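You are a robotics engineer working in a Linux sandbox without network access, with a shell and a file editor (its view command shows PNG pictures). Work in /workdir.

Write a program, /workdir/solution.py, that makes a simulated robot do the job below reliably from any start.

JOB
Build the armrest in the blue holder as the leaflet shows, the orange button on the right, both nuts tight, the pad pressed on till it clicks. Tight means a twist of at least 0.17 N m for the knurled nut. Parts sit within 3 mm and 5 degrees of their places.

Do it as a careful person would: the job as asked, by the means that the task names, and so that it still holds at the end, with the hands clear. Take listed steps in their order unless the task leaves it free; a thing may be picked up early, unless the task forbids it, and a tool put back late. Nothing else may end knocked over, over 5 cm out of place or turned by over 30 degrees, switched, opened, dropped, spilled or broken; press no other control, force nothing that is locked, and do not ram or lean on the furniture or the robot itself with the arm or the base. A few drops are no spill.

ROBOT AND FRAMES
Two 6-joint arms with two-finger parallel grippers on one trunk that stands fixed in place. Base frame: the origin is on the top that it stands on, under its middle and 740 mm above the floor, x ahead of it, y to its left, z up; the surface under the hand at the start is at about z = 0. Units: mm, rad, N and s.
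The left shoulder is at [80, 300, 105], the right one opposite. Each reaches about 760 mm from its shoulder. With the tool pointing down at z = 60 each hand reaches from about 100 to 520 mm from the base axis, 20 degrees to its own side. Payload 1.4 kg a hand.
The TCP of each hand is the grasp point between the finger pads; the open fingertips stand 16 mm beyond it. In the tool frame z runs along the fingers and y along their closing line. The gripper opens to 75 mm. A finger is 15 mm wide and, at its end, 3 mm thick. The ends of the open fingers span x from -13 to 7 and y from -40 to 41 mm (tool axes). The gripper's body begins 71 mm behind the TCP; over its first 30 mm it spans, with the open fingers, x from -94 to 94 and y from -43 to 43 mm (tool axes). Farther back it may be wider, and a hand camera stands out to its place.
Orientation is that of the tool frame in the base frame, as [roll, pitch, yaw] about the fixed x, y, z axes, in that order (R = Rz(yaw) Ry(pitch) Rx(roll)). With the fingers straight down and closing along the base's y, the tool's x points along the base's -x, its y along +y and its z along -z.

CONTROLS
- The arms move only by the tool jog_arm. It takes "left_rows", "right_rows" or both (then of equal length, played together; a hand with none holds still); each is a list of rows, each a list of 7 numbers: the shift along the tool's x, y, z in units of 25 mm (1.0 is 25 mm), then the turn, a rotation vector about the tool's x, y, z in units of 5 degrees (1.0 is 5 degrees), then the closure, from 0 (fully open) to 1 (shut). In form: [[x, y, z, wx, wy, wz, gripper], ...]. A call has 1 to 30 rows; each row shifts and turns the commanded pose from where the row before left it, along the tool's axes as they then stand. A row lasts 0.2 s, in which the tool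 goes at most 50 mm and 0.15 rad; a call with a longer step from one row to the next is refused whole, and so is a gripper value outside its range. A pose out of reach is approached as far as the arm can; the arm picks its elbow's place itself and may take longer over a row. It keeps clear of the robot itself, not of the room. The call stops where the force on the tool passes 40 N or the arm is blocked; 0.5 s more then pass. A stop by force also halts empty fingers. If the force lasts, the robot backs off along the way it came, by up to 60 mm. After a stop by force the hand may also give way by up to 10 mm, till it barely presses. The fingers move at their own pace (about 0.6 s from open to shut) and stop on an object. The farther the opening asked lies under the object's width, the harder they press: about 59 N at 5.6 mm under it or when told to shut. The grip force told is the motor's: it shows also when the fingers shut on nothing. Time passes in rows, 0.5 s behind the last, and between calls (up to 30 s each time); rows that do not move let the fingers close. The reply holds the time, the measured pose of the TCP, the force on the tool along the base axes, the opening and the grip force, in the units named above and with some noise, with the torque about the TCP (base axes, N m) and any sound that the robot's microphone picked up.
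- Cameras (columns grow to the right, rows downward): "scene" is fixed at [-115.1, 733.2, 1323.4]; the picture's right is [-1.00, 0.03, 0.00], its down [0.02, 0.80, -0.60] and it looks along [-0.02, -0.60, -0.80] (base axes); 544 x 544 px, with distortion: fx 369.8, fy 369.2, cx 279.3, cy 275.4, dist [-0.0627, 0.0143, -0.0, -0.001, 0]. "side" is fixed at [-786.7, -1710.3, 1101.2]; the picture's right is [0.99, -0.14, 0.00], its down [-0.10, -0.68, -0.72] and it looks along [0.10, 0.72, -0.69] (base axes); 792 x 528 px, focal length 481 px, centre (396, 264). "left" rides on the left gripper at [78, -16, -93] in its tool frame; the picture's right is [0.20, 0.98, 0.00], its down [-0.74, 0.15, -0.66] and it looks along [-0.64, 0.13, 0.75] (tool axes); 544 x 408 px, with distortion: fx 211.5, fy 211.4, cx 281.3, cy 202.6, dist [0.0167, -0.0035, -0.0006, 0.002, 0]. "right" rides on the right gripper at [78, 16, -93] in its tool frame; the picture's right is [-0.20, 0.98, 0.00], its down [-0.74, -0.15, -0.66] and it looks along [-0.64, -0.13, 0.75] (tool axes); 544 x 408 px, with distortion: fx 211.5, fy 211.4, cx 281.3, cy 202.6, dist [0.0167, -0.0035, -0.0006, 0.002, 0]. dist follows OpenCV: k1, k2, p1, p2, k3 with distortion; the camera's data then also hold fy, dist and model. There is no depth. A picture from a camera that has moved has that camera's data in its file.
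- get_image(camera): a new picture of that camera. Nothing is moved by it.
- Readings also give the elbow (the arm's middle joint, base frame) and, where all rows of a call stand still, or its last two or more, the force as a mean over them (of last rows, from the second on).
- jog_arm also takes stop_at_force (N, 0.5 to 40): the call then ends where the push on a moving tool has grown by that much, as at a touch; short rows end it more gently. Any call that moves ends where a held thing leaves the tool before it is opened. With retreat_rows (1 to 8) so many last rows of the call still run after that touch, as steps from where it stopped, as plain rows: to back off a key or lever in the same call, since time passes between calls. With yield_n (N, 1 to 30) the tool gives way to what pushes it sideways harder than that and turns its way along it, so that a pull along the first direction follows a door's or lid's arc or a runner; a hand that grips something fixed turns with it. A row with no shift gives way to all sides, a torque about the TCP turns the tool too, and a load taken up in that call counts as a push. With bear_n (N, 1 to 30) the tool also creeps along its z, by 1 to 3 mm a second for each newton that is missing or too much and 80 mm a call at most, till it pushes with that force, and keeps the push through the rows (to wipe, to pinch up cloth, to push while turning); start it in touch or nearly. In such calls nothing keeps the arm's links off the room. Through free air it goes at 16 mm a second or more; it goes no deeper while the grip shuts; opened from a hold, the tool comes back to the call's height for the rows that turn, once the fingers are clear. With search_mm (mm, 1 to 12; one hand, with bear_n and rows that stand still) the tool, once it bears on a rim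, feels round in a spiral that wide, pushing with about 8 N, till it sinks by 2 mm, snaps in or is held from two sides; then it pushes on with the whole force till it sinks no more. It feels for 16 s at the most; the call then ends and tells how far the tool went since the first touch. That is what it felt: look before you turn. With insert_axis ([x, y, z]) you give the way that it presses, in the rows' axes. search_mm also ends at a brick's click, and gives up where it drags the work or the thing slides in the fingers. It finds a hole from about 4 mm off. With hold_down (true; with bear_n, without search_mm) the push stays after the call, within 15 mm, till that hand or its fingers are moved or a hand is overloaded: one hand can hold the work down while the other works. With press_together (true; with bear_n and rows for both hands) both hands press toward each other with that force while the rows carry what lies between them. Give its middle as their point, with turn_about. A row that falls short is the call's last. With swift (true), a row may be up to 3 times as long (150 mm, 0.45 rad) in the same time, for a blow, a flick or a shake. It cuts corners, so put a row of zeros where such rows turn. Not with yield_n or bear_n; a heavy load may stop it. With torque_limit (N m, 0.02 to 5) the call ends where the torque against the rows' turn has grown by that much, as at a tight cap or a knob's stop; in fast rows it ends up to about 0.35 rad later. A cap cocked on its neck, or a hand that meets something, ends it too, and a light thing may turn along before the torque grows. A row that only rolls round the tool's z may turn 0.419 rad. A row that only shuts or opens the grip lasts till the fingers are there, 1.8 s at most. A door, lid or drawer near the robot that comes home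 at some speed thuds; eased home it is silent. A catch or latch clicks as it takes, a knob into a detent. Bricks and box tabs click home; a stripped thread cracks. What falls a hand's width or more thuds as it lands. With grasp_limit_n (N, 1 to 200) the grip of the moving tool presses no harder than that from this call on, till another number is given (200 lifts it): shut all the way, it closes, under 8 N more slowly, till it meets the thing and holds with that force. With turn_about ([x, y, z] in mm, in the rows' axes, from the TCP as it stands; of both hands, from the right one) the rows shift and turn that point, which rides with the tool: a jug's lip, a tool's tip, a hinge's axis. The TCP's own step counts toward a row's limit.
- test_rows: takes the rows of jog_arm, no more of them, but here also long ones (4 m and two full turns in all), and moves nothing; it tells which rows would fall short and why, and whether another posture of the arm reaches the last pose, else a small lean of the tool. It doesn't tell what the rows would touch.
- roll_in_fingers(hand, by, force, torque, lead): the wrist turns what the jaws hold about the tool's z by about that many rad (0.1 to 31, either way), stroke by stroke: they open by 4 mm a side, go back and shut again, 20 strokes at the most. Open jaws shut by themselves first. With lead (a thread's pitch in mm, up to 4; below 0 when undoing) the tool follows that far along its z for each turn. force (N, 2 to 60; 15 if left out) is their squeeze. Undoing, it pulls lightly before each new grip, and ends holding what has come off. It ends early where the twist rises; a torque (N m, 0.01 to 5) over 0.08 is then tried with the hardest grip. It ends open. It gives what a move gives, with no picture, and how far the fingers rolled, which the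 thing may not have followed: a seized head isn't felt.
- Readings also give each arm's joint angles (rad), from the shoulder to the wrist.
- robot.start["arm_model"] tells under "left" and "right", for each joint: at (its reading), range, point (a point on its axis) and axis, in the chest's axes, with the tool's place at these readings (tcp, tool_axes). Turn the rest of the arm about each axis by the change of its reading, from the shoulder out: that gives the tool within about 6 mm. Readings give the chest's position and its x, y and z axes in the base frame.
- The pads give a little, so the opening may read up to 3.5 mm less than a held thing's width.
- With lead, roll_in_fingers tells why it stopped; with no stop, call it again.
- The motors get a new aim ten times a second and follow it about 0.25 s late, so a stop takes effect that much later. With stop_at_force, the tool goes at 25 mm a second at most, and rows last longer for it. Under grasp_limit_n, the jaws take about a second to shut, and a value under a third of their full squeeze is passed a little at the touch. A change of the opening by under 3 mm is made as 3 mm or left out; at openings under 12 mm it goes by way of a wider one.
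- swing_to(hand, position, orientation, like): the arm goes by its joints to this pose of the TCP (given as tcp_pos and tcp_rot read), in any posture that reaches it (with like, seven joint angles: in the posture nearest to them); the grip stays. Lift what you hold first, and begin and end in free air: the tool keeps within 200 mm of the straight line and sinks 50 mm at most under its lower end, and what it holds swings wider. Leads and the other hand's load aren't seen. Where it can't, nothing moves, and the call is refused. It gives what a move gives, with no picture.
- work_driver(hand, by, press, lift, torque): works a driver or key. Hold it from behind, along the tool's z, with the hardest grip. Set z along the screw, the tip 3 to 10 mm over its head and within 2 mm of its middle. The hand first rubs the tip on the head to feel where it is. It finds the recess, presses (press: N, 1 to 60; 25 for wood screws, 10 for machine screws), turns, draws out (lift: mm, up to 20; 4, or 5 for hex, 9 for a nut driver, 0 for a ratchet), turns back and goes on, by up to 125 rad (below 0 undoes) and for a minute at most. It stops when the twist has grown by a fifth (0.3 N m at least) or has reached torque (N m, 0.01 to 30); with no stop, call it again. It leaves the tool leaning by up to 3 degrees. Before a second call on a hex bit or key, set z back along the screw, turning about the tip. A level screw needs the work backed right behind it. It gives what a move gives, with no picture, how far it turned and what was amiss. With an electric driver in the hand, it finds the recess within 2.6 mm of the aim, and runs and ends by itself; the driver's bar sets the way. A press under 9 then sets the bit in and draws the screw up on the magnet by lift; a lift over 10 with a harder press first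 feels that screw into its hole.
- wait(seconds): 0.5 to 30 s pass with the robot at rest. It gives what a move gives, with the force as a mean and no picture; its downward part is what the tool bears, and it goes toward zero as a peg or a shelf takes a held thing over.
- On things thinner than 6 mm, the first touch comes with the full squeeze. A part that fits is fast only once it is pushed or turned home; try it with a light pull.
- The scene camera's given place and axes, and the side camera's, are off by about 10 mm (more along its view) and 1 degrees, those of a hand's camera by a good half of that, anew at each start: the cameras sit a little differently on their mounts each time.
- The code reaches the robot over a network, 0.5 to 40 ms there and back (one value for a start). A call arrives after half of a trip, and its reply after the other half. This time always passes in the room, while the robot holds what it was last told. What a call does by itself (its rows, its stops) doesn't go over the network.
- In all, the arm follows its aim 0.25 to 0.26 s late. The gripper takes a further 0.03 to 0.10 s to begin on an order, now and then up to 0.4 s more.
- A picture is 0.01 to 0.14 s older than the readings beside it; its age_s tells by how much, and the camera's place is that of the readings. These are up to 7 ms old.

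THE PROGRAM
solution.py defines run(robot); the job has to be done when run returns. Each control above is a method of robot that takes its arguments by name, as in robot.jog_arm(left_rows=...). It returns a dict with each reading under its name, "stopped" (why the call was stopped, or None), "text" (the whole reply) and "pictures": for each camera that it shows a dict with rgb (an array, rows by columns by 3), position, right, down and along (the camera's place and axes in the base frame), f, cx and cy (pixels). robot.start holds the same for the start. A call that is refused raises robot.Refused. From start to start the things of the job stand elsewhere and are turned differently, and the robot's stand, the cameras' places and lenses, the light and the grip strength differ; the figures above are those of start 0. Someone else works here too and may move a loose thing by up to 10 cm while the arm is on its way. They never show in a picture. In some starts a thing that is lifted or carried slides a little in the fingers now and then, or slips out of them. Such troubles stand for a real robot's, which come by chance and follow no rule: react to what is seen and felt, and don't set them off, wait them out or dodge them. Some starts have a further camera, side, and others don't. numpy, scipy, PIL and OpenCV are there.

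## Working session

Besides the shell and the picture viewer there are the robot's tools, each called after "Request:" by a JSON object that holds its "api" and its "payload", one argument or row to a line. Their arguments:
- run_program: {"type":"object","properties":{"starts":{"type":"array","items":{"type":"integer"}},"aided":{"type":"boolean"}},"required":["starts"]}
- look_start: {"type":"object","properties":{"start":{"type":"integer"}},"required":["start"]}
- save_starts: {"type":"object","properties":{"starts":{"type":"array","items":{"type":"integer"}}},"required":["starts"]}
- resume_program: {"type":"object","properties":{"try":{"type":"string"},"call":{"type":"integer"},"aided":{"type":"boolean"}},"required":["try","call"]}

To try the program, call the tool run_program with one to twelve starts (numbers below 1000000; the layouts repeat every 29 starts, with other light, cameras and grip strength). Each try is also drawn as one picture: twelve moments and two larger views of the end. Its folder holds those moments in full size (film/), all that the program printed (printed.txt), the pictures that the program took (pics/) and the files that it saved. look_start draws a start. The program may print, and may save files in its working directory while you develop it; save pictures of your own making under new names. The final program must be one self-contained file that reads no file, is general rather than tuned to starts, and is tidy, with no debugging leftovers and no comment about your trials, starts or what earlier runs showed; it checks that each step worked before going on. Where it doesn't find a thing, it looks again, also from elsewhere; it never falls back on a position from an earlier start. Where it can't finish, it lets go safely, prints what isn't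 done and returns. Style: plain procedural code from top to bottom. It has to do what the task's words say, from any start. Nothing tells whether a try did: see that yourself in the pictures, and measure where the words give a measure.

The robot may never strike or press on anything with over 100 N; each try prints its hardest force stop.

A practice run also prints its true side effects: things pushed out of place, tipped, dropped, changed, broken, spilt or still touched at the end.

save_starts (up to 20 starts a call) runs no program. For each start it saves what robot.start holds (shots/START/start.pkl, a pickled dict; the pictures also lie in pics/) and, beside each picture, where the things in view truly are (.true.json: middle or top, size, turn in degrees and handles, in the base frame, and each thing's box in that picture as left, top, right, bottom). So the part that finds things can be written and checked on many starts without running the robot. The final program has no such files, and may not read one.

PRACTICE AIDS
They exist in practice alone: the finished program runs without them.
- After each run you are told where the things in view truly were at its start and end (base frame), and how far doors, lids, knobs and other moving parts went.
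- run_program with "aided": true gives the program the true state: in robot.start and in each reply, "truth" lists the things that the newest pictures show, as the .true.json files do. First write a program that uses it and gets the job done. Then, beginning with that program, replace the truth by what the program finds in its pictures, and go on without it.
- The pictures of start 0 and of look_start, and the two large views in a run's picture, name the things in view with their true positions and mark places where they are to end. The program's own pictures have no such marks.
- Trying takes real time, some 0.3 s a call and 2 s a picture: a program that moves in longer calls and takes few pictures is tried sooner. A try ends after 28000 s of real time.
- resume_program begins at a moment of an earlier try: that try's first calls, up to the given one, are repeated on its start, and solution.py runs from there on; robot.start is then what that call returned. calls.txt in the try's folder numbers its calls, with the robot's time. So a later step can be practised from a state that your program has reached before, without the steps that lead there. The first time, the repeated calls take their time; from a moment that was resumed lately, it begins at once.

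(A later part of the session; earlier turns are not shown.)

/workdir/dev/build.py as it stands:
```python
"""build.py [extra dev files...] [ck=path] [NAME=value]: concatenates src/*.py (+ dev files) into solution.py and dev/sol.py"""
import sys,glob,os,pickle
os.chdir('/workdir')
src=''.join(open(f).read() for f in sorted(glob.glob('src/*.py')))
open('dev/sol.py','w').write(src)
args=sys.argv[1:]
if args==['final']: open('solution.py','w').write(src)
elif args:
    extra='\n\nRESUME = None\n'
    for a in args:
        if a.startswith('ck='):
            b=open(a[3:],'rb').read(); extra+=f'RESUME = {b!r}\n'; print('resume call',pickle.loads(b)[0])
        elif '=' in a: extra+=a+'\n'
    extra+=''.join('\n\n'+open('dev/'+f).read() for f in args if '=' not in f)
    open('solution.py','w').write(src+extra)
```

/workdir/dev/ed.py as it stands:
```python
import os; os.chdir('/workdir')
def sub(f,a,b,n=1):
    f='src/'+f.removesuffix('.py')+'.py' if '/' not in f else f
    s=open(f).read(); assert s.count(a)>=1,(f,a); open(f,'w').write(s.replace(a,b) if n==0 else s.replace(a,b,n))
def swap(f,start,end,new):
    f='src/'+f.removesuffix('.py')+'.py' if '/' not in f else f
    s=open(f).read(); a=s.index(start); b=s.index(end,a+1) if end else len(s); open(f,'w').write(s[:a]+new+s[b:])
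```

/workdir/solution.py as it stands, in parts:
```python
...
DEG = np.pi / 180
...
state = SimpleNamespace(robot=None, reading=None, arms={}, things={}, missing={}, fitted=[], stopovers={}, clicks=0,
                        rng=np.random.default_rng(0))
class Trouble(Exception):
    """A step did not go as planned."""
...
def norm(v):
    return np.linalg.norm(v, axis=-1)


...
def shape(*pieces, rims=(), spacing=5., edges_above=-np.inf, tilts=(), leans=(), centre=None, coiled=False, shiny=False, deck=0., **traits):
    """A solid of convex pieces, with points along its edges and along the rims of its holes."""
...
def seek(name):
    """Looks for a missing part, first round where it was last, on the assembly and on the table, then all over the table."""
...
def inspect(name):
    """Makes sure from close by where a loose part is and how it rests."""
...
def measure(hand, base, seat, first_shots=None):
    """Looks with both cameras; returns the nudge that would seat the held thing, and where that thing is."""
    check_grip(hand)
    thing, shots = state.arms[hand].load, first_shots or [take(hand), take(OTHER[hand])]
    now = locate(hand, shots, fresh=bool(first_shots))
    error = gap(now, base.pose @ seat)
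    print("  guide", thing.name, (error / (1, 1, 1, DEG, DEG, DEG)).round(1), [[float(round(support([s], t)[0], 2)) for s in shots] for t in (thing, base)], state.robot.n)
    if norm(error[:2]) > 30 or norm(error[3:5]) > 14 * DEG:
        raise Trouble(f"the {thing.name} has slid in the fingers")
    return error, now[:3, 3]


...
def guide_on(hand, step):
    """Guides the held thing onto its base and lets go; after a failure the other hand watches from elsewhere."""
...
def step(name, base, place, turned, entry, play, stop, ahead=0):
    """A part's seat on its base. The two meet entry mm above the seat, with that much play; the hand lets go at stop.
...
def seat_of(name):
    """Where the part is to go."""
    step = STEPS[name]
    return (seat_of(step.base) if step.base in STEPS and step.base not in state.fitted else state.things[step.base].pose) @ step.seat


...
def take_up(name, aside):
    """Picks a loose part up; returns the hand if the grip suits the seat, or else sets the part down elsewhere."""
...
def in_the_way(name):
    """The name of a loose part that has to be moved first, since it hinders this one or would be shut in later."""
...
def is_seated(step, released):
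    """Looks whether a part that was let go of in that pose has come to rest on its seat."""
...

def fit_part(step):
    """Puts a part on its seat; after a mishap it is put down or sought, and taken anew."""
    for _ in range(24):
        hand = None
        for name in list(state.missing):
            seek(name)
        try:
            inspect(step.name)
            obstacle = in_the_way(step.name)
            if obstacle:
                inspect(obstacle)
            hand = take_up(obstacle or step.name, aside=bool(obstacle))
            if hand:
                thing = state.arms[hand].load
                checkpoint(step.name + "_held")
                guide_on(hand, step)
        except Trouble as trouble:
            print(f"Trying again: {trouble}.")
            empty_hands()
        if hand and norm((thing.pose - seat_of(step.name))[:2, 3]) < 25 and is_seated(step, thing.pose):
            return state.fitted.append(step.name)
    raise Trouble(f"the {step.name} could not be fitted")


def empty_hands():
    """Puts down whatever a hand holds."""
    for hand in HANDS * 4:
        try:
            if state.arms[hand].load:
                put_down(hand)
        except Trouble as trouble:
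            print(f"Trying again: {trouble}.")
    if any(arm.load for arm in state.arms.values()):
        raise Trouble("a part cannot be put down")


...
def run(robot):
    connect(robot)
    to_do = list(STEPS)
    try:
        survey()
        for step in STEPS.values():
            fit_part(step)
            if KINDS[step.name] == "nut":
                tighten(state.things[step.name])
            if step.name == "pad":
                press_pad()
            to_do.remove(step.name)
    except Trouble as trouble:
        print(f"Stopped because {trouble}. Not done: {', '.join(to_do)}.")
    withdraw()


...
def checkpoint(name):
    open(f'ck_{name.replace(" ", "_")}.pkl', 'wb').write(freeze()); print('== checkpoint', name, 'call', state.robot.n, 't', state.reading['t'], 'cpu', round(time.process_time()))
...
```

```bash
cd /workdir && cat src/f_find.py src/h_steer.py dev/spy.py
```

```text
# ---------------------------------------------------------------- finding things

CELL, STEP, WHOLE_TABLE = 3., 4, ((-30, 760), (-640, 640))
ON_TABLE, LOOSE = (1.5, 1.5, 1, .3, .3, 2), (2, 2, 2, 8, 8, 8)


def table_points(shot, level=0.):
    """Where the lines of sight through a coarse grid of pixels come down to the table, or to that level above it."""
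    grid = np.mgrid[0:FREE_ROWS:STEP, 0:shot.size[1]:STEP][::-1].transpose(1, 2, 0) + (STEP - 1) / 2
    flat = cv2.undistortPoints(grid.reshape(-1, 1, 2), shot.lens, shot.dist)[:, 0]
    rays = np.c_[flat, np.ones(len(flat))] @ shot.pose[:3, :3].T
    lengths = np.maximum(shot.pose[2, 3] - level - 1, 0) / np.maximum(-rays[:, 2:], .05)
    return (shot.pose[:3, 3] + rays * lengths).reshape(*grid.shape[:2], 3)


def colours_of(shot):
    """Each pixel's colour, as compared with the table's in the same picture."""
    if "colours" not in shot.maps:
        colours = np.log(cv2.GaussianBlur(shot.rgb[:FREE_ROWS].astype(np.float32), (0, 0), .6) + 12) @ OPPONENT.T
        points, table = table_points(shot), np.array([4.85, .12, .22])
        near = colours[::STEP, ::STEP][norm(points[..., :2] - (300, 0)) < 650]
        for width in (.08, .05, .03, .03):
            weights = np.exp(-(((near - table) / (.4, width / 2, width)) ** 2).sum(1) / 2)
            table = (weights @ near + 5 * table) / (weights.sum() + 5)
        shot.maps["colours"] = colours - table.astype(np.float32)
    return shot.maps["colours"]


def likeness(shot, kind, level):
    """Two maps: how likely each pixel shows that kind of thing, and whether nothing known hides that level there."""
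    own, table = (np.exp(-(((colours_of(shot) - np.float32(mean)) / np.float32(spread)) ** 2).sum(-1) / 2) / np.prod(spread) ** .5
                  for mean, spread in (COLOURS[kind], COLOURS["table"]))
    likely = own / (own + table + .04 / np.prod(COLOURS[kind][1]) ** .5)
    if level and SHAPES[kind].coiled:  # its colour tells it from the table alone
        likely = busy_map(shot, True)[:FREE_ROWS]
    points = table_points(shot, level)
    clear = unhidden(shot, points.reshape(-1, 3), [thing for thing in state.things.values() if not thing.shape.deck])
    clear = cv2.resize(clear.reshape(points.shape[:2]).astype(np.float32), None, fx=STEP, fy=STEP)[:FREE_ROWS]
    clear = cv2.erode(clear, np.ones((7, 7), np.uint8))
    return np.dstack([clear * likely, clear]).astype(np.float32)


def presence(views, points):
    """For rows of points, the share of the views in which they have the colour that is sought."""
    total = np.zeros(points.shape[:-1] + (2,))
    for shot, maps in views:
        pixels, seen = project(shot, points)
        total += sample(maps, pixels) * (seen * (400 / np.maximum(norm(points - shot.pose[:3, 3]), 250)) ** 2)[..., None]
    return total[..., 0] / (total[..., 1] + .7)


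def probes(shape, rest):
    """Points just inside the edges of the resting shape, and points just outside them."""
    shell = max(shape.reach / 6, 5)
    edges = state.rng.choice(len(shape.at), 6000, p=shape.length / shape.length.sum())
    points = shape.at[edges] + state.rng.normal(size=(6000, 3)) * shell * .6
    outside, heights = depth(shape.pieces, points), carry(rest, points)[:, 2]
    inner, outer = outside < -.5, (outside > shell / 3) & (heights > -1)
    if shape.shiny:  # its upright faces mirror the table
        inner &= depth(shape.pieces, points + 4 * rest[2, :3]) > 0
        outer &= abs(heights - np.median(heights[inner])) < shell
    return points[inner][:50], points[outer][:70]


def floor_under(points, *but):
    """The points straight below these on the table, or on the shelf or the fitted part that is there."""
    floor = points * (1, 1, 0)
    for shelf in standing(*but):
        top = shelf.shape.deck or shelf.name in state.fitted and FLAT_TOPS.get(shelf.name)
        if top:
            level = shelf.pose[2, 3] + top
            inside = depth(shelf.shape.pieces, carry(inverse(shelf.pose), points * (1, 1, 0) + (level - 3) * UP)) < 0
            floor[..., 2] = np.maximum(floor[..., 2], level * (inside & (points[..., 2] > level - 25)))
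    return floor


def seeds(views, inner, outer, region, level):
    """The places and headings in the region (x and y spans) at which the inner points, and not the outer, show the colour."""
    height, radius = np.percentile(inner[:, 2], 40), int(norm(np.vstack([inner, outer])[:, :2]).max() / CELL) + 2
    grid = floor_under(np.stack(np.meshgrid(*[np.arange(*span, CELL) for span in region], level, indexing="ij"), -1)[:, :, 0])
    free = (room_to(standing() + FOOT_PLATES, grid + UP * max(height, 5), 0.) > 3) & (norm(grid[..., :2]) > 62)
    found = presence(views, grid + UP * height).astype(np.float32)
    turns, scores = turn(2, np.linspace(0, 2 * np.pi, 2 * radius, endpoint=False)), []
    for R in turns:
        pattern = np.zeros((2 * radius + 1,) * 2, np.float32)
        for points, weight in ((inner, 1), (outer, -.8)):
            np.add.at(pattern, tuple(((points @ R[:2].T / CELL).round().astype(int) + radius).T), weight / len(points))
        scores.append(cv2.filter2D(found, -1, cv2.GaussianBlur(pattern, (0, 0), .8), borderType=cv2.BORDER_CONSTANT))
    best = np.max(scores, 0) * free
    peaks = np.argwhere((best == cv2.dilate(best, np.ones((radius + 3,) * 2, np.uint8))) & (best > best.max() * .4))
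    peaks = tuple(peaks[np.argsort(-best[tuple(peaks.T)])[:6]].T)
    return frame(grid[peaks], turns[np.array([score[peaks] for score in scores]).argmax(0)])


def new_thing(name, pose):
    return SimpleNamespace(name=name, shape=SHAPES[name.split()[-1]], pose=pose, hand=None, spread=LOOSE, merit=0.)


def half_turned(shape, pose):
    return pose @ frame(shape.middle, turn(2, np.pi)) @ frame(-shape.middle)


def candidates(views, name, region, level, rest):
    """The likely poses of the named thing in the region, resting that way, as things with a merit."""
    shape, found = SHAPES[KINDS[name]], []
    inner, outer = probes(shape, rest)
    for seed in seeds(views, carry(rest, inner), carry(rest, outer), region, level):
        near = [view for view in views if project(view[0], carry(seed @ rest, inner))[1].mean() > .4]
        near = sorted(near, key=lambda view: norm((view[0].pose - seed)[:3, 3]))[:10]
        shots = [shot for shot, _ in near]

        def contrast(poses):
            return presence(near, carry(poses, inner)).mean(1) - .8 * presence(near, carry(poses, outer)).mean(1)

        pose, colour = evolve(seed @ frame(R=turn(2, np.arange(50) * np.pi / 25)) @ rest, shape.middle,
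                              (shape.reach / 4, shape.reach / 4, 3, 0, 0, 25), [contrast] * 3)
        if colour < .2 or np.median(room_to(standing(), carry(pose, inner), 0., -np.inf)) < 1:
            continue
        if found and colour < .6 * max(thing.colour for thing in found):
            continue
        for flip in range(1 + (shape.spins == 1)):
            thing = new_thing(name, half_turned(shape, pose) if flip else pose)
            comb(shots[:7], thing, (2 + shape.reach / 8, 2 + shape.reach / 8, 2.5, .3, .3, 9))
            fit(shots, [thing], [(5, 5, 4, 1, 1, 6)], reaches=(4, 3), drift=(.01, .01))
            settle(shots, thing)
            sunk = room_to(standing(), carry(thing.pose, inner), 0., -np.inf).min() < -2
            thing.merit = thing.support * colour * (1 if rest[2, 2] == 1 else .85) * (.3 if sunk else 1)
            thing.colour = colour
            found.append(thing)
    return found


def stand(thing):
    """Stands the thing on what is under it, if it is near one of its ways to rest."""
    shape = thing.shape
    rest = shape.rests[rest_like(shape, thing.pose)]
    floor, lowest = floor_under(carry(thing.pose, shape.middle), thing), carry(thing.pose, shape.corners)[:, 2].min()
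    thing.spread = LOOSE
    if lean_of(shape, rest) @ lean_of(shape, thing.pose) > np.cos(14 * DEG) and abs(lowest - floor[2]) < 9:
        likes = spun(shape, thing.pose)[:, :3, :3] @ rest[:3, :3].T
        R = likes[likes[:, 2, 2].argmax()]
        thing.pose, thing.spread = frame(floor, turn(2, heading(R))) @ rest, ON_TABLE


def adjust(shots, thing):
    """Fits a resting thing, and the cameras' places, to the pictures and notes how well they support it."""
    stand(thing)
    close = [shot for shot in shots if norm(carry(thing.pose, thing.shape.middle) - shot.pose[:3, 3]) < 220]
    for shot in close:
        align(shot, [thing])
    fit(shots, [thing], [np.multiply(thing.spread, (2, 2, 1.5, 1, 1, 2))], reaches=(4, 3, 2, 2),
        drift=(.5 + 1.5 * len(close) / max(len(shots), 1), .1))
    thing.support = support(shots, thing)[0]


def settle(shots, thing):
    """Adjusts the thing and puts the cameras back where they were."""
    drifts = [(stance, stance.drift) for shot in shots for stance in shot.stances.values()]
    adjust(shots, thing)
    for stance, drift in drifts:
        stance.drift = drift
    for shot in shots:
        place_shot(shot)


def lean_of(shape, pose):
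    """Which way is up in the shape's axes, as far as it matters for a shape that looks the same when spun."""
    up = pose[2, :3]
    return up if shape.spins == 1 else np.r_[abs(up[:2]), up[2]] if shape.spins == 2 else np.r_[norm(up[:2]), up[2]]


def rest_like(shape, pose):
    """The number of that way to rest which is nearest to the pose."""
    return np.argmax([lean_of(shape, rest) @ lean_of(shape, pose) for rest in shape.rests])


def remember(thing):
    state.things[thing.name] = thing
    state.missing.pop(thing.name, None)


def forget(thing, places):
    """Counts the thing as missing; it is likely to be near those places."""
    del state.things[thing.name]
    state.missing[thing.name] = np.array(places)


def find(shots, name, region=WHOLE_TABLE, level=0., least=.45, sure=.67):
    """Seeks a missing thing in the pictures: upright, then in its other ways to rest, then upright again, until it is sure."""
    views, shape, found = [(shot, likeness(shot, KINDS[name], level)) for shot in shots], SHAPES[KINDS[name]], []
    for rest in shape.rests + shape.leans + shape.rests[:1] * (1 if shape.rests[1:] else 3):
        found = sorted(found + candidates(views, name, region, level, rest), key=lambda thing: -thing.merit)
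        if found and found[0].support > sure and found[0].merit > .35 * sure:
            break
    report(name, found)
    least *= .65 if level and shape.coiled else 1
    if found and found[0].support > least and found[0].merit > .32 * least:
        remember(found[0])
    return name in state.things


def crossings(ties):
    """The points in space at which the rays to common features meet."""
    points = [np.zeros((0, 3))]
    for first, second, a, b in ties:
        meet = abs(ray_misses(first, second, a, b)[0]) < 1
        a, b, base = a @ first.pose[:3, :3].T, b @ second.pose[:3, :3].T, second.pose[:3, 3] - first.pose[:3, 3]
        normal = np.cross(a, b)
        length = (np.cross(base, b) * normal).sum(1) / (normal ** 2).sum(1)
        points.append((first.pose[:3, 3] + a * length[:, None])[meet & (norm(normal) > .15) & (length > 0) & (length < 900)])
    return np.vstack(points)


def find_leaflet(shots, ties):
    """Finds the leaning sheet that most of the common features lie on."""
    points = crossings(ties)
    points = points[(points[:, 2] > 15) & (points[:, 2] < 265)]
    axes = turn(2, np.arange(-90, 91) * DEG)
    ahead, aside, up = np.moveaxis(points @ axes, -1, 0)
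    front = ahead - up * 158 / 265
    votes = np.array([np.convolve(np.histogram(row, 400, (200, 1000))[0], np.ones(4), "same") for row in front])
    if votes.max() < 40:
        return
    best, step = np.unravel_index(votes.argmax(), votes.shape)
    middle = np.percentile(aside[best][abs(front[best] - 200 - 2 * step) < 5], (1, 99)).mean()
    leaflet = new_thing("leaflet", frame(axes[best] @ (200 + 2 * step + 96, middle, 0), axes[best]))
    comb(shots, leaflet, (22, 22, 3, .3, .3, .7))
    settle(shots, leaflet)
    remember(leaflet)


# ---------------------------------------------------------------- fine moves

JOINT_SETS = np.array(list(itertools.product((0., 1.), repeat=6)))[1:]


def glide(hand, by, about_point=None, step=9., **options):
    """Shifts and turns the tool by a nudge about a point, on a straight line."""
    arm = state.arms[hand]
    pivot = frame(arm.pose[:3, 3] if about_point is None else about_point)
    count = int(max(norm(by[:3]) / step, norm(by[3:]) / .09)) + 1
    poses = [nudged(pivot, by * (i + 1) / count) @ inverse(pivot) @ arm.pose for i in range(count)]
    q = solve_joints(hand, np.array(poses))
    if joint_margin(hand, q).min() < .02:
        raise Trouble(f"the {hand} arm cannot reach that far")
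    return drive(hand, motor_angles(hand, q, arm.way), **options)


def trim(hand, by, point, tolerance, **options):
    """Makes a small nudge with those joints alone that get nearest to it, since each one lands a little off."""
    arm = state.arms[hand]
    J, wanted = jacobian(hand, arm.q, point) / tolerance[:, None], by / tolerance
    chosen = J * JOINT_SETS[:, None]
    across = chosen.transpose(0, 2, 1)
    moves = np.linalg.solve(across @ chosen + np.eye(6) * 150, (across @ wanted)[..., None])[..., 0]
    costs = ((wanted - moves @ J.T) ** 2).sum(1) + JOINT_SETS @ ((J * LANDING_SPREAD) ** 2).sum(0)
    move = moves[costs.argmin()]
    slack = (np.sign(move) - arm.way) * abs(np.sign(move)) * arm.errors[SLACK]
    return drive(hand, np.linspace(arm.motors, arm.motors + move - slack, int(min(norm(by[:3]) / 3, 3)) + 2)[1:], **options)


def steer(hand, goal, tolerance, tries=4):
    """Brings the tool to a pose close by, to within the tolerance (mm, rad) as far as the readings tell."""
    arm = state.arms[hand]
    for _ in range(tries):
        error = gap(arm.pose, goal)
        if (abs(error) < tolerance).all():
            return
        if glide(hand, error) if norm(error[:3]) > 7 else trim(hand, error, arm.pose[:3, 3], tolerance):
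            raise Trouble(f"the {hand} hand met something")


def set_fingers(hand, opening, **options):
    """Opens or shuts the fingers; returns the width between them."""
    arm = state.arms[hand]
    arm.closure = float(np.clip(1 - opening / FULL_OPENING, 0, 1))
    play(hand, still(hand, 1), **options)
    return arm.opening


def park(hand):
    """Takes the arm out of the way; if it finds no way, the other arm makes room first."""
    if abs(state.arms[hand].q - PARKED).max() > .15:
        try:
            travel(hand, PARKED)
        except Trouble:
            if state.arms[OTHER[hand]].load:
                raise
            travel(OTHER[hand], PARKED)
            travel(hand, PARKED)
import base64, zlib, traceback
class Spy:
    """counts and logs the calls"""
    def __init__(s, robot, n=0): s.r, s.n, s.start, s.Refused = robot, n, robot.start, robot.Refused
    def __getattr__(s, name):
        def call(**kw):
            try: r = getattr(s.r, name)(**kw)
            except s.r.Refused as e:
                print('REFUSED', name, e); raise
            s.n += 1
            if name != 'get_image':
                if r.get('stopped'): print('   STOP', s.n, r['stopped'])
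                if 'out of reach' in r['text']: print('   SHORT', s.n, r['text'][r['text'].find('out of reach'):].split('\n')[0])
                for l in r['text'].split('\n'):
                    if 'leant' in l: print('   SOUND', s.n, l)
                i = r['text'].find('heard:')
                if i >= 0: print('   SOUND', s.n, r['text'][i:i + 100].split('\n')[0])
            LOG.append(dict(n=s.n, name=name, kw=kw, r={k: v for k, v in r.items() if k != 'pictures'}))
            return r
        return call
def freeze():
    things = {k: {**vars(t), 'shape': [n for n, s in SHAPES.items() if s is t.shape][0]} for k, t in state.things.items()}
    arms = {h: {**vars(a), 'load': a.load and a.load.name, 'stance': None} for h, a in state.arms.items()}
    extra = {k: v for k, v in vars(state).items() if k not in ('robot', 'things', 'arms', 'shots', 'reading')}
    return pickle.dumps((getattr(state.robot, 'n', 0), things, arms, extra))
def thaw(blob):
    n, things, arms, extra = pickle.loads(blob)
    state.things = {k: SimpleNamespace(**{**t, 'shape': SHAPES[t['shape']]}) for k, t in things.items()}
    state.arms = {h: SimpleNamespace(**{'visited': [PARKED], 'stops': [], 'bias': np.zeros(3), **a, 'load': a['load'] and state.things[a['load']]}) for h, a in arms.items()}
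    vars(state).update(extra)
    return n
def checkpoint(name):
    open(f'ck_{name.replace(" ", "_")}.pkl', 'wb').write(freeze()); print('== checkpoint', name, 'call', state.robot.n, 't', state.reading['t'], 'cpu', round(time.process_time()))
_take, _fit = take, fit
def take(hand):
    s = _take(hand); s.n = getattr(state.robot, 'n', 0); return s
FITS = []
def fit(shots, things, spreads, *a, **kw):
    if a: kw["reaches"] = a[0]
    rec = None
    if len(shots) <= 2 and kw.get('drift') != (.01, .01):
        rec = dict(state=freeze(), shots=pickle.dumps([{k: v for k, v in vars(s).items() if k not in ('rgb', 'tones', 'colours', 'maps')} for s in shots]), things=[getattr(t, 'name', '') for t in things], spreads=spreads, kw={k: v for k, v in kw.items() if k != 'others'}, n=getattr(shots[-1], 'n', 0))
    out = _fit(shots, things, spreads, **kw)
    if rec: rec['after'] = [t.pose for t in things]; rec['drift'] = {h: s.drift for h, s in shots[-1].stances.items()}; FITS.append(rec)
    return out
LAGS = []
_learn = learn_lag
def learn_lag(hand, command, ways, moved):
    a = state.arms[hand]; LAGS.append(dict(hand=hand, command=command, ways=ways, moved=moved, motors=a.motors, burden=a.burden, load=a.load and a.load.name, lag=a.lag, n=state.robot.n))
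    _learn(hand, command, ways, moved)
def dump(): pickle.dump((LOG, FITS), open('log.pkl', 'wb')); pickle.dump(LAGS, open('lags.pkl', 'wb'))
```

```bash
cd /workdir && cat src/e_see.py
```

```text
# ---------------------------------------------------------------- pictures

OPPONENT = np.array([[.33, .34, .33], [.8, -.8, 0], [.4, .4, -.8]], np.float32)
FREE_ROWS, NEAR = 275, 125.


def camera_place(picture):
    axes = np.array([picture["right"], picture["down"], picture["along"]], float).T
    return frame(picture["position"], Rotation.from_matrix(axes).as_matrix())


def stance_of(hand):
    """A record of how the arm stands; its drift is what the pictures add to the joint readings."""
    arm = state.arms[hand]
    if arm.stance is None or abs(arm.stance.motors - arm.motors).max() > .0015 or abs(arm.stance.opening - arm.opening) > 1:
        near = arm.stance is not None and abs(arm.stance.motors - arm.motors).max() < .35
        arm.stance = SimpleNamespace(hand=hand, motors=arm.motors, way=arm.way, opening=arm.opening, burden=arm.burden,
                                     drift=arm.stance.drift if near else np.zeros(6))
    return arm.stance


def place_shot(shot):
    """Works out where the tools and the camera were when the picture was taken."""
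    for stance in shot.stances.values():
        stance.q = true_angles(stance.hand, stance.motors, stance.way, stance.burden)
        stance.pose = nudged(linkage(stance.hand, stance.q)[2], stance.drift)
    arm = state.arms[shot.hand]
    shot.pose = shot.stances[shot.hand].pose @ nudged(arm.mount, arm.errors[MOUNT])
    return shot


def tones_of(rgb):
    """Brightness and two colour contrasts, with the grain smoothed."""
    return cv2.GaussianBlur(rgb.astype(np.float32) @ OPPONENT.T, (0, 0), .6)


def take(hand):
    """A picture from this hand's camera."""
    picture = state.robot.get_image(camera=hand)["pictures"][hand]
    arm = state.arms[hand]
    arm.motors = solve_joints(hand, camera_place(picture) @ inverse(arm.mount), as_read=True)
    stance_of(hand).motors = arm.motors
    rgb = picture["rgb"][:FREE_ROWS + 10].copy()
    return place_shot(SimpleNamespace(hand=hand, rgb=rgb, tones=tones_of(rgb), maps={}, lens=arm.lens, dist=arm.dist,
                                      size=arm.size, stances={h: stance_of(h) for h in HANDS}))


def project(shot, points):
    """The pixels of points, and which of them lie in the usable part of the picture."""
    x, y, z = np.moveaxis((points - shot.pose[:3, 3]) @ shot.pose[:3, :3], -1, 0)
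    x, y = x / np.maximum(z, 1), y / np.maximum(z, 1)
    k1, k2, p1, p2, k3 = shot.dist
    r2 = np.minimum(x * x + y * y, 3.5)
    gain = 1 + r2 * (k1 + r2 * (k2 + r2 * k3))
    u = shot.lens[0, 2] + shot.lens[0, 0] * (x * gain + 2 * p1 * x * y + p2 * (r2 + 2 * x * x))
    v = shot.lens[1, 2] + shot.lens[1, 1] * (y * gain + 2 * p2 * x * y + p1 * (r2 + 2 * y * y))
    return np.stack([u, v], -1), (z > 25) & (u > 3) & (u < shot.size[1] - 4) & (v > 3) & (v < FREE_ROWS)


def sample(image, pixels):
    """The image's values at rows of pixels."""
    return cv2.remap(image, pixels.astype(np.float32), None, cv2.INTER_LINEAR, borderMode=cv2.BORDER_REPLICATE)


def fingers(stance):
    return [SimpleNamespace(shape=FINGERS[side], pose=frame((0, side * stance.opening / 2, 0)), hand=stance.hand)
            for side in (1, -1)]


def pose_in(shot, thing):
    return thing.pose if thing.hand is None else shot.stances[thing.hand].pose @ thing.pose


def hidden_by(shape, pose, eye, points, swell):
    """Which points the solid, grown by swell, hides from the eye."""
    eye, points = carry(inverse(pose), eye), carry(inverse(pose), points)
    hidden = np.zeros(len(points), bool)
    near = distance_to_sight(shape.middle[None], eye, points)[:, 0] < shape.reach + 3
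    for planes in shape.pieces if near.any() else ():
        start = points[near] @ planes[:, :3].T + planes[:, 3] - swell
        change = planes[:, :3] @ eye + planes[:, 3] - swell - start
        crossing = -start / np.where(abs(change) < 1e-9, 1e-9, change)
        hidden[near] |= (np.where(change < 0, crossing, 0).max(1).clip(0) <
                         np.where(change >= 0, crossing, 1).min(1).clip(None, 1))
    return hidden


def distance_to_sight(centres, eye, points):
    """The distances of the centres (columns) from the lines of sight to the points (rows)."""
    rays, centres = points - eye, centres - eye
    share = (rays @ centres.T / (rays ** 2).sum(1)[:, None]).clip(0, 1)
    return norm(centres - share[..., None] * rays[:, None])


def unhidden(shot, points, things, own=None):
    """Which points the camera sees past the robot and those things."""
    eye, far = shot.pose[:3, 3], shot.stances[OTHER[shot.hand]]
    seen = project(shot, points)[1]
    for other in fingers(shot.stances[shot.hand]) + fingers(far) + FOOT_PLATES + things:
        if seen.any() and not (other.shape is own and other.hand):
            swell = 1.2 if other.hand else .3
            seen[seen] = ~hidden_by(other.shape, pose_in(shot, other), eye, points[seen], swell)
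    centres, radii = arm_balls(far.hand, far.q, far.opening)
    bulk = np.vstack([np.c_[centres, radii][radii > 13]] + FIXTURES)
    seen[seen] = (distance_to_sight(bulk[:, :3], eye, points[seen]) > bulk[:, 3] * .85).all(1)
    return seen


def visible_edges(shot, thing):
    """The numbers of the thing's edge points that show in the picture, and which of them are on its outline."""
    shape, pose, eye = thing.shape, pose_in(shot, thing), shot.pose[:3, 3]
    sight = unit(carry(inverse(pose), eye) - shape.at)
    first, second = (shape.n1 * sight).sum(1) > 0, (shape.n2 * sight).sum(1) > 0
    index = np.flatnonzero(np.where(shape.sharp, first | second, first != second))
    points = carry(pose, shape.at[index])
    seen = unhidden(shot, points, [other for other in state.things.values() if other is not thing], shape)
    seen[seen] = ~hidden_by(shape, pose, eye, points[seen], -.35)
    index = index[seen]
    return index, ((first != second) | shape.on_rim)[index]


def busy_map(shot, glinting):
    """Where the picture is full of fine lines, as on a coil of wire; against the table some of them glint."""
    if "busy" not in shot.maps:
        brightness = shot.tones[..., 0] + 60
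        small, middling, large = (cv2.getStructuringElement(cv2.MORPH_ELLIPSE, (size, size)) for size in (3, 5, 7))
        slopes = sum((cv2.Sobel(shot.tones, -1, *order, scale=1 / 8) ** 2).sum(-1) for order in ((1, 0), (0, 1))) / brightness ** 2
        ridges = cv2.morphologyEx(np.log(brightness), cv2.MORPH_TOPHAT, large) ** 2
        lines = cv2.erode(cv2.morphologyEx(slopes / (slopes + .035 ** 2), cv2.MORPH_CLOSE, middling), small)
        glints = cv2.dilate(cv2.morphologyEx(ridges / (ridges + .07 ** 2), cv2.MORPH_CLOSE, large), small)
        shot.maps["busy"] = {False: lines, True: np.minimum(lines, glints)}
    return shot.maps["busy"][glinting]


def match_edges(shot, thing, index, reach):
    """Looks up to reach pixels across each edge point for the picture's edge; very near edges count in coarser pixels."""
    shape, pose = thing.shape, pose_in(shot, thing)
    points = carry(pose, shape.at[index])
    pixels, *moved = project(shot, points + np.r_[np.zeros((1, 3)), np.eye(3) * .1][:, None])[0]
    motion = (np.stack(moved, -1) - pixels[..., None]) * 10
    along = (motion @ (shape.along[index] @ pose[:3, :3].T)[..., None])[..., 0]
    size = np.minimum(norm(along) * shape.length[index], 6) / 6
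    along = unit(along)
    across = along[:, ::-1] * (1, -1)
    steps, coarse = np.arange(-2 * reach - 3, 2 * reach + 4) / 2, np.maximum(NEAR / norm(points - shot.pose[:3, 3]), 1)[:, None]
    line = pixels[:, None] + steps[:, None] * (across * coarse)[:, None]
    image = busy_map(shot, bool(pose[2, 3] < 20)) if shape.coiled else shot.tones
    before, middle, after = (sample(image, line + side * along[:, None]) for side in (-1.2, 0, 1.2))
    profile = (before + middle + after) / 3
    if shape.coiled:
        outward = np.sign((across * (pixels - project(shot, carry(pose, shape.middle))[0])).sum(1))
        contrast, level = (profile[:, :-2] - profile[:, 2:]) * outward[:, None], 4.
    else:
        contrast = norm(profile[:, 2:] - profile[:, :-2]) - .2 * norm(after - before)[:, 1:-1]
        level = profile[:, 2:-2, 0] + 60
    low, peak, high = contrast[:, :-2], contrast[:, 1:-1], contrast[:, 2:]
    offsets = steps[2:-2] + .25 * (low - high) / np.minimum(low - 2 * peak + high, -1e-6)
    strength = np.where((peak >= low) & (peak > high), peak.clip(0), 0) / level
    belief = strength ** 2 / (strength ** 2 + .028 ** 2)
    best = np.arange(len(index)), (belief * np.exp(-2 * (steps[2:-2] / (reach + .5)) ** 2)).argmax(1)
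    return SimpleNamespace(points=points, pixels=pixels, pull=(across[:, None] @ motion)[:, 0] / coarse, size=size,
                           offset=offsets[best].clip(-reach - 1, reach + 1), belief=belief[best])


def support(shots, thing, holes_only=False):
    """The share of the thing's visible outline that the pictures bear out, and that outline's length in pixels."""
    good = total = 0.
    for shot in shots:
        index, outline = visible_edges(shot, thing)
        outline &= thing.shape.on_rim[index] | (not holes_only)
        if outline.any():
            match = match_edges(shot, thing, index[outline], 2)
            good += match.size @ (match.belief * np.exp(-match.offset ** 2 / 2.5))
            total += match.size.sum()
    return good / max(total, 1e-6), total * 6


def about(point, R=np.eye(3)):
    """Turns a nudge about the point, given in the axes R, into a twist about the base's origin."""
    M = np.kron(np.eye(2), R)
    M[:3, 3:] = np.cross(point, R.T).T
    return M


def common_features(shots):
    """For each two pictures that show the same small features, the cameras' rays to them."""
    sift, features, ties = cv2.SIFT_create(700, contrastThreshold=.02), [], []
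    for shot in shots:
        spots, marks = sift.detectAndCompute(cv2.cvtColor(shot.rgb[:FREE_ROWS], cv2.COLOR_RGB2GRAY), None)
        if len(spots) > 8:
            flat = cv2.undistortPoints(np.array([[spot.pt] for spot in spots]) - .25, shot.lens, shot.dist)[:, 0]
            features.append((shot, unit(np.c_[flat, np.ones(len(flat))]), np.sqrt(marks / marks.sum(1, keepdims=True))))
    for (first, a, marks_a), (second, b, marks_b) in itertools.combinations(features, 2):
        unlike = 1 - marks_a @ marks_b.T
        best, (least, next_least) = unlike.argmin(1), np.partition(unlike, 1, 1)[:, :2].T
        good = (least < .55 * next_least) & (unlike.argmin(0)[best] == np.arange(len(a))) & (norm(a - b[best]) > .02)
        if good.sum() > 5:
            ties.append((first, second, a[good], b[best[good]]))
    return ties


def ray_misses(first, second, a, b):
    """By how many pixels the rays of two cameras miss each other, and how that changes with a twist of the first."""
    (a, moment_a), (b, moment_b) = [(rays @ T[:3, :3].T, np.cross(T[:3, 3], rays @ T[:3, :3].T))
                                    for rays, T in ((a, first.pose), (b, second.pose))]
    base = second.pose[:3, 3] - first.pose[:3, 3]
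    scale = first.lens[0, 0] / np.sqrt((np.cross(base, a) ** 2 + np.cross(base, b) ** 2).sum(1) + 400)
    change = np.c_[np.cross(a, b), np.cross(a, moment_b) + np.cross(moment_a, b)]
    return -(a * moment_b + b * moment_a).sum(1) * scale, change * scale[:, None]


def fit(shots, things, spreads, reaches=(8, 5, 3, 2, 2), drift=(.7, .15), ties=None, blind=.01):
    """Moves the things' edge models onto the pictures; spreads tell how far (mm, degrees) each pose may be off.

    A thing's size in a picture tells its distance to within blind mm. With ties, the arms are calibrated as well.
    """
    calibrate = ties is not None
    stances = list({id(s): s for shot in shots for s in shot.stances.values()}.values())
    blocks = {id(item): slice(6 * i, 6 * i + 6) for i, item in enumerate(list(things) + stances)}
    count = 6 * len(blocks)
    error_blocks = {hand: slice(count + 30 * i, count + 30 * i + 30) for i, hand in enumerate(HANDS)}
    units = np.repeat((1, DEG), 3)
    stiffness = np.concatenate([np.multiply(s, units) for s in spreads] + [np.repeat(drift, 3) * units] * len(stances)
                               + [ERROR_SPREAD] * 2 * calibrate) ** -2.
    guesses, drifts = [thing.pose for thing in things], [stance.drift * (not calibrate) for stance in stances]
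    pairs = [(shot, thing) for shot in shots
             for thing in list(things) + (fingers(shot.stances[shot.hand]) if calibrate else [])]

    def tool_motion(stance):
        M = np.zeros((6, len(stiffness)))
        M[:, blocks[id(stance)]] = about(stance.pose[:3, 3])
        if calibrate:
            J, load = jacobian(stance.hand, stance.q, np.zeros(3)), own_weight(stance.hand, stance.motors, stance.burden)
            M[:, error_blocks[stance.hand]] = np.hstack([J, J * load, J * stance.way, 0 * J, about(FOOT[stance.hand])])
        return M

    def camera_motion(shot):
        M = tool_motion(shot.stances[shot.hand])
        if calibrate:
            M[:, error_blocks[shot.hand]][:, MOUNT] = about(shot.pose[:3, 3], shot.stances[shot.hand].pose[:3, :3])
        return M

    def add(offsets, J, M, weight, sight=np.zeros(3)):
        width = max(reach / 2, 1.)
        weight, nearing = weight / (1 + (offsets / width) ** 2) ** 2 / width, J[:, :3] @ sight
        weighted = J.T * weight
        weighted -= np.outer(weighted @ nearing, weight * nearing) / (weight @ nearing ** 2 + blind ** -2)
        H[:] += M.T @ (weighted @ J) @ M
        b[:] += M.T @ (weighted @ offsets)

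    for round_number, reach in enumerate(reaches):
        cameras = {id(shot): camera_motion(place_shot(shot)) for shot in shots}
        if round_number in (0, len(reaches) - 2):
            edges = [visible_edges(shot, thing)[0] for shot, thing in pairs]
        H = np.diag(stiffness)
        b = -stiffness * np.concatenate([gap(guess, thing.pose) for guess, thing in zip(guesses, things)]
                                        + [stance.drift - usual for usual, stance in zip(drifts, stances)]
                                        + [state.arms[hand].errors - USUAL_ERRORS for hand in HANDS] * calibrate)
        for tie in ties or ():
            add(*ray_misses(*tie), cameras[id(tie[0])] - cameras[id(tie[1])], .3)
        for (shot, thing), index in zip(pairs, edges):
            if len(index) < 4:
                continue
            parent = shot.stances.get(thing.hand)
            M = (tool_motion(parent) if parent else 0) - cameras[id(shot)]
            if id(thing) in blocks:
                M[:, blocks[id(thing)]] = about(pose_in(shot, thing)[:3, 3], parent.pose[:3, :3] if parent else np.eye(3))
            match = match_edges(shot, thing, index, reach)
            add(match.offset, np.c_[match.pull, np.cross(match.points, match.pull)], M,
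                match.size * match.belief * (1 if id(thing) in blocks else .3), unit(match.points.mean(0) - shot.pose[:3, 3]))
        step = np.linalg.solve(H, b)
        for thing in things:
            thing.pose = nudged(thing.pose, step[blocks[id(thing)]])
        for stance in stances:
            stance.drift = stance.drift + step[blocks[id(stance)]]
        for hand in HANDS * calibrate:
            state.arms[hand].errors = state.arms[hand].errors + step[error_blocks[hand]]
    for shot in shots:
        place_shot(shot)
    return np.sqrt(np.diag(np.linalg.inv(H)))[:6 * len(things)].reshape(-1, 6) / units


def edge_maps(shot, blur):
    """For eight directions, how much more of an edge runs across them at each pixel than round about."""
    if blur not in shot.maps:
        dx, dy = (cv2.Sobel(shot.tones, -1, *order, scale=1 / 8) / (shot.tones[..., :1] + 60) for order in ((1, 0), (0, 1)))
        xx, xy, yy = (dx * dx).sum(-1), (dx * dy).sum(-1), (dy * dy).sum(-1)
        direction = np.arctan2(2 * xy, xx - yy)
        belief = (xx + yy) / (xx + yy + .028 ** 2)
        maps = [belief * np.cos(direction - np.float32(k * np.pi / 4)).clip(0) ** 2 for k in range(8)]
        maps = [cv2.GaussianBlur(m, (0, 0), blur) - cv2.GaussianBlur(m, (0, 0), 3 * blur) for m in maps]
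        shot.maps[blur] = (np.array(maps) * 100 * blur).round().clip(-127, 127).astype(np.int8)
    return shot.maps[blur]


def edge_scores(shot, thing, index, poses, blur):
    """How well those edge points of the thing meet the picture's edges, for each of many poses."""
    shape, parent = thing.shape, shot.stances[thing.hand].pose if thing.hand else np.eye(4)
    pixels, seen = project(shot, carry(parent @ poses, shape.at[index]))
    along = project(shot, carry(parent @ poses, shape.at[index] + shape.along[index]))[0] - pixels
    sector = np.round(np.arctan2(along[..., 0], -along[..., 1]) * 8 / np.pi).astype(int) % 8
    column, row = np.moveaxis(np.round(pixels).astype(int) * seen[..., None], -1, 0)
    return (edge_maps(shot, blur)[sector, row, column] * seen * np.minimum(norm(along) * shape.length[index], 6)).sum(-1)


def evolve(poses, pivot, spread, scores):
    """Scatters poses about a point of the shape, ever more finely round the best ones; returns the best and its score."""
    for score, (count, share, kept) in zip(scores, ((1500, 1, 25), (400, .25, 8), (400, .08, 1))):
        parents = poses[np.arange(count) % len(poses)]
        scatter = state.rng.normal(size=(count, 6)) * spread * np.repeat((1, DEG), 3) * share
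        at = parents[:, :3, :3] @ pivot + parents[:, :3, 3]
        poses = np.vstack([poses, frame(at + scatter[:, :3], Rotation.from_rotvec(scatter[:, 3:]).as_matrix()) @ shifted(parents, -at)])
        merits = score(poses)
        poses = poses[np.argsort(-merits)[:kept]]
    return poses[0], merits.max()


def comb(shots, thing, spread):
    """Leaves the thing at that pose round its own whose edges match best."""
    edges = [visible_edges(shot, thing)[0] for shot in shots]
    edges = [index[::len(index) // 90 + 1] for index in edges]
    pivot = inverse(thing.pose)[:3, 3] if thing.hand else thing.shape.middle
    scores = [lambda poses, blur=blur: sum(edge_scores(shot, thing, index, poses, blur) for shot, index in zip(shots, edges))
              for blur in (3.5, 1.8, 1.)]
    thing.pose = evolve(thing.pose[None], pivot, spread, scores)[0]


def align(shot, things, span=7.):
    """Shifts the camera, or the other hand if that holds them, by up to span until the things match best."""
    sight = unit(carry(pose_in(shot, things[0]), things[0].shape.middle) - shot.pose[:3, 3])
    across = unit(np.cross(sight, shot.pose[:3, 1]))
    steps = np.stack(np.meshgrid(*[np.linspace(-1, 1, 17)] * 2, np.linspace(-.7, .7, 5)), -1).reshape(-1, 3)
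    shifts, score = span * steps @ np.array([across, np.cross(sight, across), sight]), 0
    for thing in things:
        index, axes = visible_edges(shot, thing)[0], shot.stances[thing.hand].pose[:3, :3] if thing.hand else np.eye(3)
        stride = len(index) // 200 + 1
        score += stride * edge_scores(shot, thing, index[::stride], shifted(thing.pose, shifts @ axes), 1.4)
    best = shifts[((score.clip(0) + 200) / (3 + norm(steps) ** 2)).argmax()]
    stance = shot.stances[things[0].hand or shot.hand]
    stance.drift = stance.drift + np.r_[best if things[0].hand else -best, 0, 0, 0]
    place_shot(shot)


def recover(shots, thing, spread, wide_spread, guesses, good):
    """Fits one thing; while the pictures bear that out poorly, combs round other guesses. Keeps the best support."""
    fit(shots, [thing], [spread])
    best = support(shots, thing)[0], thing.pose
    for guess, enough in zip(guesses, [good] * 2 + [good - .15] * len(guesses)):
        if best[0] < enough:
            thing.pose = guess
            comb(shots, thing, wide_spread)
            fit(shots, [thing], [spread], reaches=(4, 3, 2, 2))
            shown, length = support(shots, thing)
            best = max(best, (shown * length / (length + 8) - .06, thing.pose), key=lambda pair: pair[0])
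    thing.support, thing.pose = best
```

```bash
cd /workdir && ls runs | tail -30 | tr '\n' ' '; echo; for d in runs/04[5-9]*; do [ -f $d/log.txt ] && python - "$d" <<'E'
import sys,re,ast
d=sys.argv[1]; lo={}
for l in open(d+'/log.txt'):
    if l.startswith('  guide'):
        m=re.search(r'guide (.*?) \[.*?\] (\[\[.*\]\])',l)
        if not m: continue
        a,b=ast.literal_eval(m.group(2)); n=m.group(1)
        v=min(max(a)+.3*(n=='spring'),max(b)+.05); w=min(min([x for x in a if x>0] or [1])+.3*(n=='spring'),min([x for x in b if x>0] or [1])+.05)
        lo.setdefault(n,[]).append(w)
print(d[5:],' '.join(f"{k[:4]}:{min(v):.2f}/{sum(x<.42 for x in v)}/{len(v)}" for k,v in lo.items()))
E
done
```

```text
044_start159 044_start160 044_start161 044_start162 045_start160 045_start163 045_start164 045_start165 045_start166 045_start167 045_start168 045_start169 046_start167 047_start167 048_start123 048_start150 048_start163 048_start170 048_start171 048_start172 048_start173 048_start174 049_start120 049_start129 049_start150 049_start167 049_start170 049_start172 049_start175 049_start176 
045_start160 brac:0.78/0/10 slee:0.65/0/8 colu:0.53/0/7 butt:0.81/0/5 spri:0.38/1/4 cove:0.79/0/17 firs:0.67/0/4 seco:0.82/0/6 pad:0.85/0/4
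045_start163 
045_start164 brac:0.72/0/5 slee:0.76/0/9 colu:0.83/0/8 butt:0.85/0/5 spri:0.36/1/4 cove:0.64/0/5 firs:0.81/0/4 seco:0.75/0/5 pad:0.77/0/4
045_start165 brac:0.67/0/8 slee:0.62/0/9 colu:0.70/0/8 butt:0.74/0/5 spri:0.55/0/4 cove:0.62/0/6 firs:0.78/0/6 seco:0.85/0/3 pad:0.81/0/5
045_start166 brac:0.71/0/8 slee:0.66/0/10 colu:0.72/0/6 butt:0.80/0/5 spri:0.36/2/4 cove:0.70/0/6 firs:0.86/0/3 seco:0.71/0/6 pad:0.07/1/5
045_start167 brac:0.69/0/7 slee:0.64/0/8 colu:0.48/0/7 butt:0.74/0/4 spri:0.47/0/8
045_start168 brac:0.73/0/6 slee:0.67/0/7 colu:0.71/0/7 butt:0.72/0/4 spri:0.53/0/4 cove:0.69/0/5 firs:0.71/0/5 seco:0.74/0/4 pad:0.79/0/7
045_start169 brac:0.57/0/10 slee:0.67/0/15 colu:0.72/0/39 butt:0.66/0/4 spri:0.32/4/6 cove:0.66/0/10 firs:0.66/0/9 seco:0.61/0/20 pad:0.69/0/8
046_start167 
047_start167 spri:0.62/0/4
048_start123 brac:0.70/0/30 slee:0.76/0/9 colu:0.68/0/6 butt:0.83/0/4 spri:0.49/0/3 cove:0.66/0/7 firs:0.52/0/6 seco:0.84/0/3 pad:0.80/0/4
048_start150 brac:0.34/1/6 slee:0.67/0/9 colu:0.79/0/6 butt:0.83/0/4 spri:0.35/11/19
048_start163 brac:0.75/0/6 slee:0.69/0/8 colu:0.57/0/8 butt:0.70/0/5 spri:0.42/0/6 cove:0.70/0/13 firs:0.14/1/5 seco:0.79/0/4 pad:0.86/0/5
048_start170 brac:0.60/0/6 slee:0.63/0/9 colu:0.68/0/7 butt:0.57/0/5 spri:0.34/4/7
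048_start171 brac:0.73/0/14 slee:0.77/0/8 colu:0.80/0/5 butt:0.78/0/4 spri:0.36/1/3 cove:0.70/0/7 firs:0.77/0/4 seco:0.82/0/3 pad:0.84/0/8
048_start172 brac:0.25/1/6 slee:0.67/0/7 colu:0.73/0/149
048_start173 brac:0.77/0/14 slee:0.71/0/8 colu:0.76/0/8 butt:0.85/0/4 spri:0.37/1/3 cove:0.42/0/32 firs:0.83/0/3 seco:0.74/0/4 pad:0.17/6/8
048_start174 brac:0.71/0/6 slee:0.69/0/7 colu:0.71/0/7 butt:0.79/0/3 spri:0.54/0/4 cove:0.69/0/21 firs:0.75/0/3 seco:0.42/0/9 pad:0.71/0/5
049_start120 brac:0.68/0/6 slee:0.64/0/7 colu:0.69/0/6 butt:0.81/0/4 spri:0.49/0/3 cove:0.81/0/5 firs:0.80/0/4 seco:0.74/0/4 pad:0.70/0/4
049_start129 brac:0.65/0/10 slee:0.78/0/7 colu:0.79/0/7 butt:0.72/0/3 spri:0.35/2/3 cove:0.54/0/8 firs:0.82/0/4 seco:0.18/4/8 pad:0.80/0/7
049_start150 brac:0.75/0/7 slee:0.83/0/8 colu:0.73/0/7 butt:0.82/0/5 spri:0.32/2/8 cove:0.60/0/7 firs:0.87/0/5 seco:0.84/0/4 pad:0.70/0/17
049_start167 brac:0.60/0/7 slee:0.58/0/8 colu:0.55/0/7 butt:0.81/0/4 spri:0.36/1/3 cove:0.70/0/6 firs:0.75/0/6 seco:0.78/0/5 pad:0.71/0/6
049_start170 brac:0.57/0/5 slee:0.56/0/7 colu:0.38/1/6 butt:0.74/0/3 spri:0.42/0/10 cove:0.52/0/7 firs:0.57/0/4 seco:0.88/0/4 pad:0.07/1/901
049_start172 brac:0.71/0/6 slee:0.66/0/9 colu:0.70/0/24 butt:0.75/0/6 spri:0.49/0/5 cove:0.18/3/7 firs:0.81/0/4 seco:0.77/0/5 pad:0.71/0/9
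049_start175 brac:0.71/0/7 slee:0.64/0/7 colu:0.71/0/5 butt:0.78/0/8 spri:0.57/0/3 cove:0.56/0/8 firs:0.74/0/5 seco:0.34/2/5 pad:0.07/6/7
049_start176 brac:0.17/1/10 slee:0.68/0/9 colu:0.63/0/7 butt:0.88/0/5 spri:0.32/1/4 cove:0.69/0/5 firs:0.86/0/4 seco:0.82/0/4 pad:0.18/1/14
```

```bash
cd /workdir && cp -r src src_bak_049 && cat > dev/e.py <<'E'
from ed import *
import re,glob
sub('i_handle','''    if norm(error[:2]) > 30 or norm(error[3:5]) > 14 * DEG:
''','''    if merit < (.3 if thing.shape.coiled else .42):
        raise Trouble(f"the pictures do not show clearly where the {thing.name} is")
    if norm(error[:2]) > 30 or norm(error[3:5]) > 14 * DEG:
''')
swap('k_job','def fit_part(step):','def empty_hands','''def fit_part(step):
    """Puts a part on its seat; after a mishap it is put down or sought, and taken anew."""
    moves_left, fittings_left = 24, 6
    while moves_left and fittings_left:
        hand, moves_left = None, moves_left - 1
        for name in list(state.missing):
            seek(name)
        try:
            inspect(step.name)
            obstacle = in_the_way(step.name)
            if obstacle:
                inspect(obstacle)
            hand = take_up(obstacle or step.name, aside=bool(obstacle))
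            if hand:
                thing, fittings_left = state.arms[hand].load, fittings_left - 1
                checkpoint(step.name + "_held")
                guide_on(hand, step)
        except Trouble as trouble:
            print(f"Trying again: {trouble}.")
            empty_hands()
        if hand and norm((thing.pose - seat_of(step.name))[:2, 3]) < 25 and is_seated(step, thing.pose):
            state.fitted.append(step.name)
            return
    raise Trouble(f"the {step.name} could not be fitted")


''')
sub('k_job','''            to_do.remove(step.name)
''','''            to_do.remove(step.name)
            print(f"Done: the {step.name}.")
''')
# tag the development lines
for f in glob.glob('src/*.py'):
    L=open(f).read().split('\n')
    L=[l+'  #DBG' if re.match(r'\s*(print\("  |print\("move|report\(|checkpoint\()',l) and '#DBG' not in l else l for l in L]
    open(f,'w').write('\n'.join(L))
sub('dev/build.py',"open('solution.py','w').write(src)\n","open('solution.py','w').write(''.join(l for l in src.splitlines(True) if '#DBG' not in l))\n")
E
cd dev && python e.py && cd .. && python dev/build.py final && awk 'length>130 {print FILENAME": "FNR": "length}' solution.py | wc -l; awk 'length>120' solution.py | wc -l; wc -l solution.py; awk 'length>130 {print FNR": "$0}' solution.py; python -m pyflakes solution.py 2>&1 | head; grep -n "def report\|def checkpoint" -r dev/*.py | head
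```

```text
18
72
2316 solution.py
226: def shape(*pieces, rims=(), spacing=5., edges_above=-np.inf, tilts=(), leans=(), centre=None, coiled=False, shiny=False, deck=0., **traits):
249:     return SimpleNamespace(pieces=solids, rests=rests[:1 + len(tilts)], leans=rests[1 + len(tilts):], centre=middle if centre is None else np.array(centre, float),
251:                            at=at[keep], along=along[keep], n1=n1[keep], n2=n2[keep], sharp=sharp[keep] & (not coiled), coiled=coiled, shiny=shiny, deck=deck,
272:                      rims=[(circle(x, 0, 6, 9.5), UP) for x in (60, 100)], spins=1, mass=.55, shiny=True, centre=(28, 0, 44), tilts=[(0, 90), (0, -90), (1, -90)],
273:                      sites=[site((0, 0, z), 0, 6, 2) for z in (75, 110, 145)] + [site((0, 0, z), 1, 40, 6) for z in (75, 110, 145)]
274:                      + [site((x, 0, 3), 2, 6, 2) for x in (40, 80)] + [site((0, 0, 30), 1, 50, 6), site((35, 0, 4), 1, 50, 12, 5)]),
290:                     sites=[site((0, 0, 8.5), 1, 10.8, 12.5), site((0, 0, 5.75), 2, 11.5, 14, 4), site((0, 0, 5.75), 2, 11.5, 17, 8)]),
296:     "pad": shape(rounded(215, 58, 31, 4.7), spins=2, mass=.1, tilts=[(0, 90)], sites=[site((x, 0, 17), 1, 58, 6) for x in (0, -35, 35, -70, 70)]),
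345: MAST = np.vstack([(0, 0, 0, 60), np.linspace((0, 0, 40, 32), (0, 0, 160, 32), 4), np.linspace((-14, 0, 100, 32), (-164, 0, 518, 32), 11),
619:     aims = np.vstack([raised, state.arms[hand].visited[:-13:-1], between + spread * .25 * np.linspace(3, 12, 900)[:, None] ** state.rng.random((900, 1)) ** .5])
794:         slopes = sum((cv2.Sobel(shot.tones, -1, *order, scale=1 / 8) ** 2).sum(-1) for order in ((1, 0), (0, 1))) / brightness ** 2
979:         poses = np.vstack([poses, frame(at + scatter[:, :3], Rotation.from_rotvec(scatter[:, 3:]).as_matrix()) @ shifted(parents, -at)])
1618:     for region, distances, count in rounds if last is None else [(around(last, 150), (170, 320), count) for count in (5, 8)] + rounds:
2167:     return (seat_of(step.base) if step.base in STEPS and step.base not in state.fitted else state.things[step.base].pose) @ step.seat
2195:     return max(hold_costs(thing.shape, choices, thing.pose, things).min(), seat_costs(thing.shape, choices, goal, things, rise).min())
2206:         now, later = (hold_costs(other.shape, choices, other.pose, things).min() for things in (standing(other), scene_at(other.name)))
2218:         redness.append(np.median(np.concatenate([sample(colours_of(shot), pixels[None])[0, seen, 1] for shot, pixels, seen in views])))
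2230:         shots = look_over(hand, carry(thing.pose, thing.shape.outline), (120, 220), 3, thing) if hand else [take(h) for h in HANDS]
python3.13: No module named pyflakes
dev/lib.py:44:def report(name, found):
dev/spy.py:32:def checkpoint(name):
dev/x_job.py:3:def report(name, found, _r=report):
dev/x_survey.py:3:def report(name, found): pass
```

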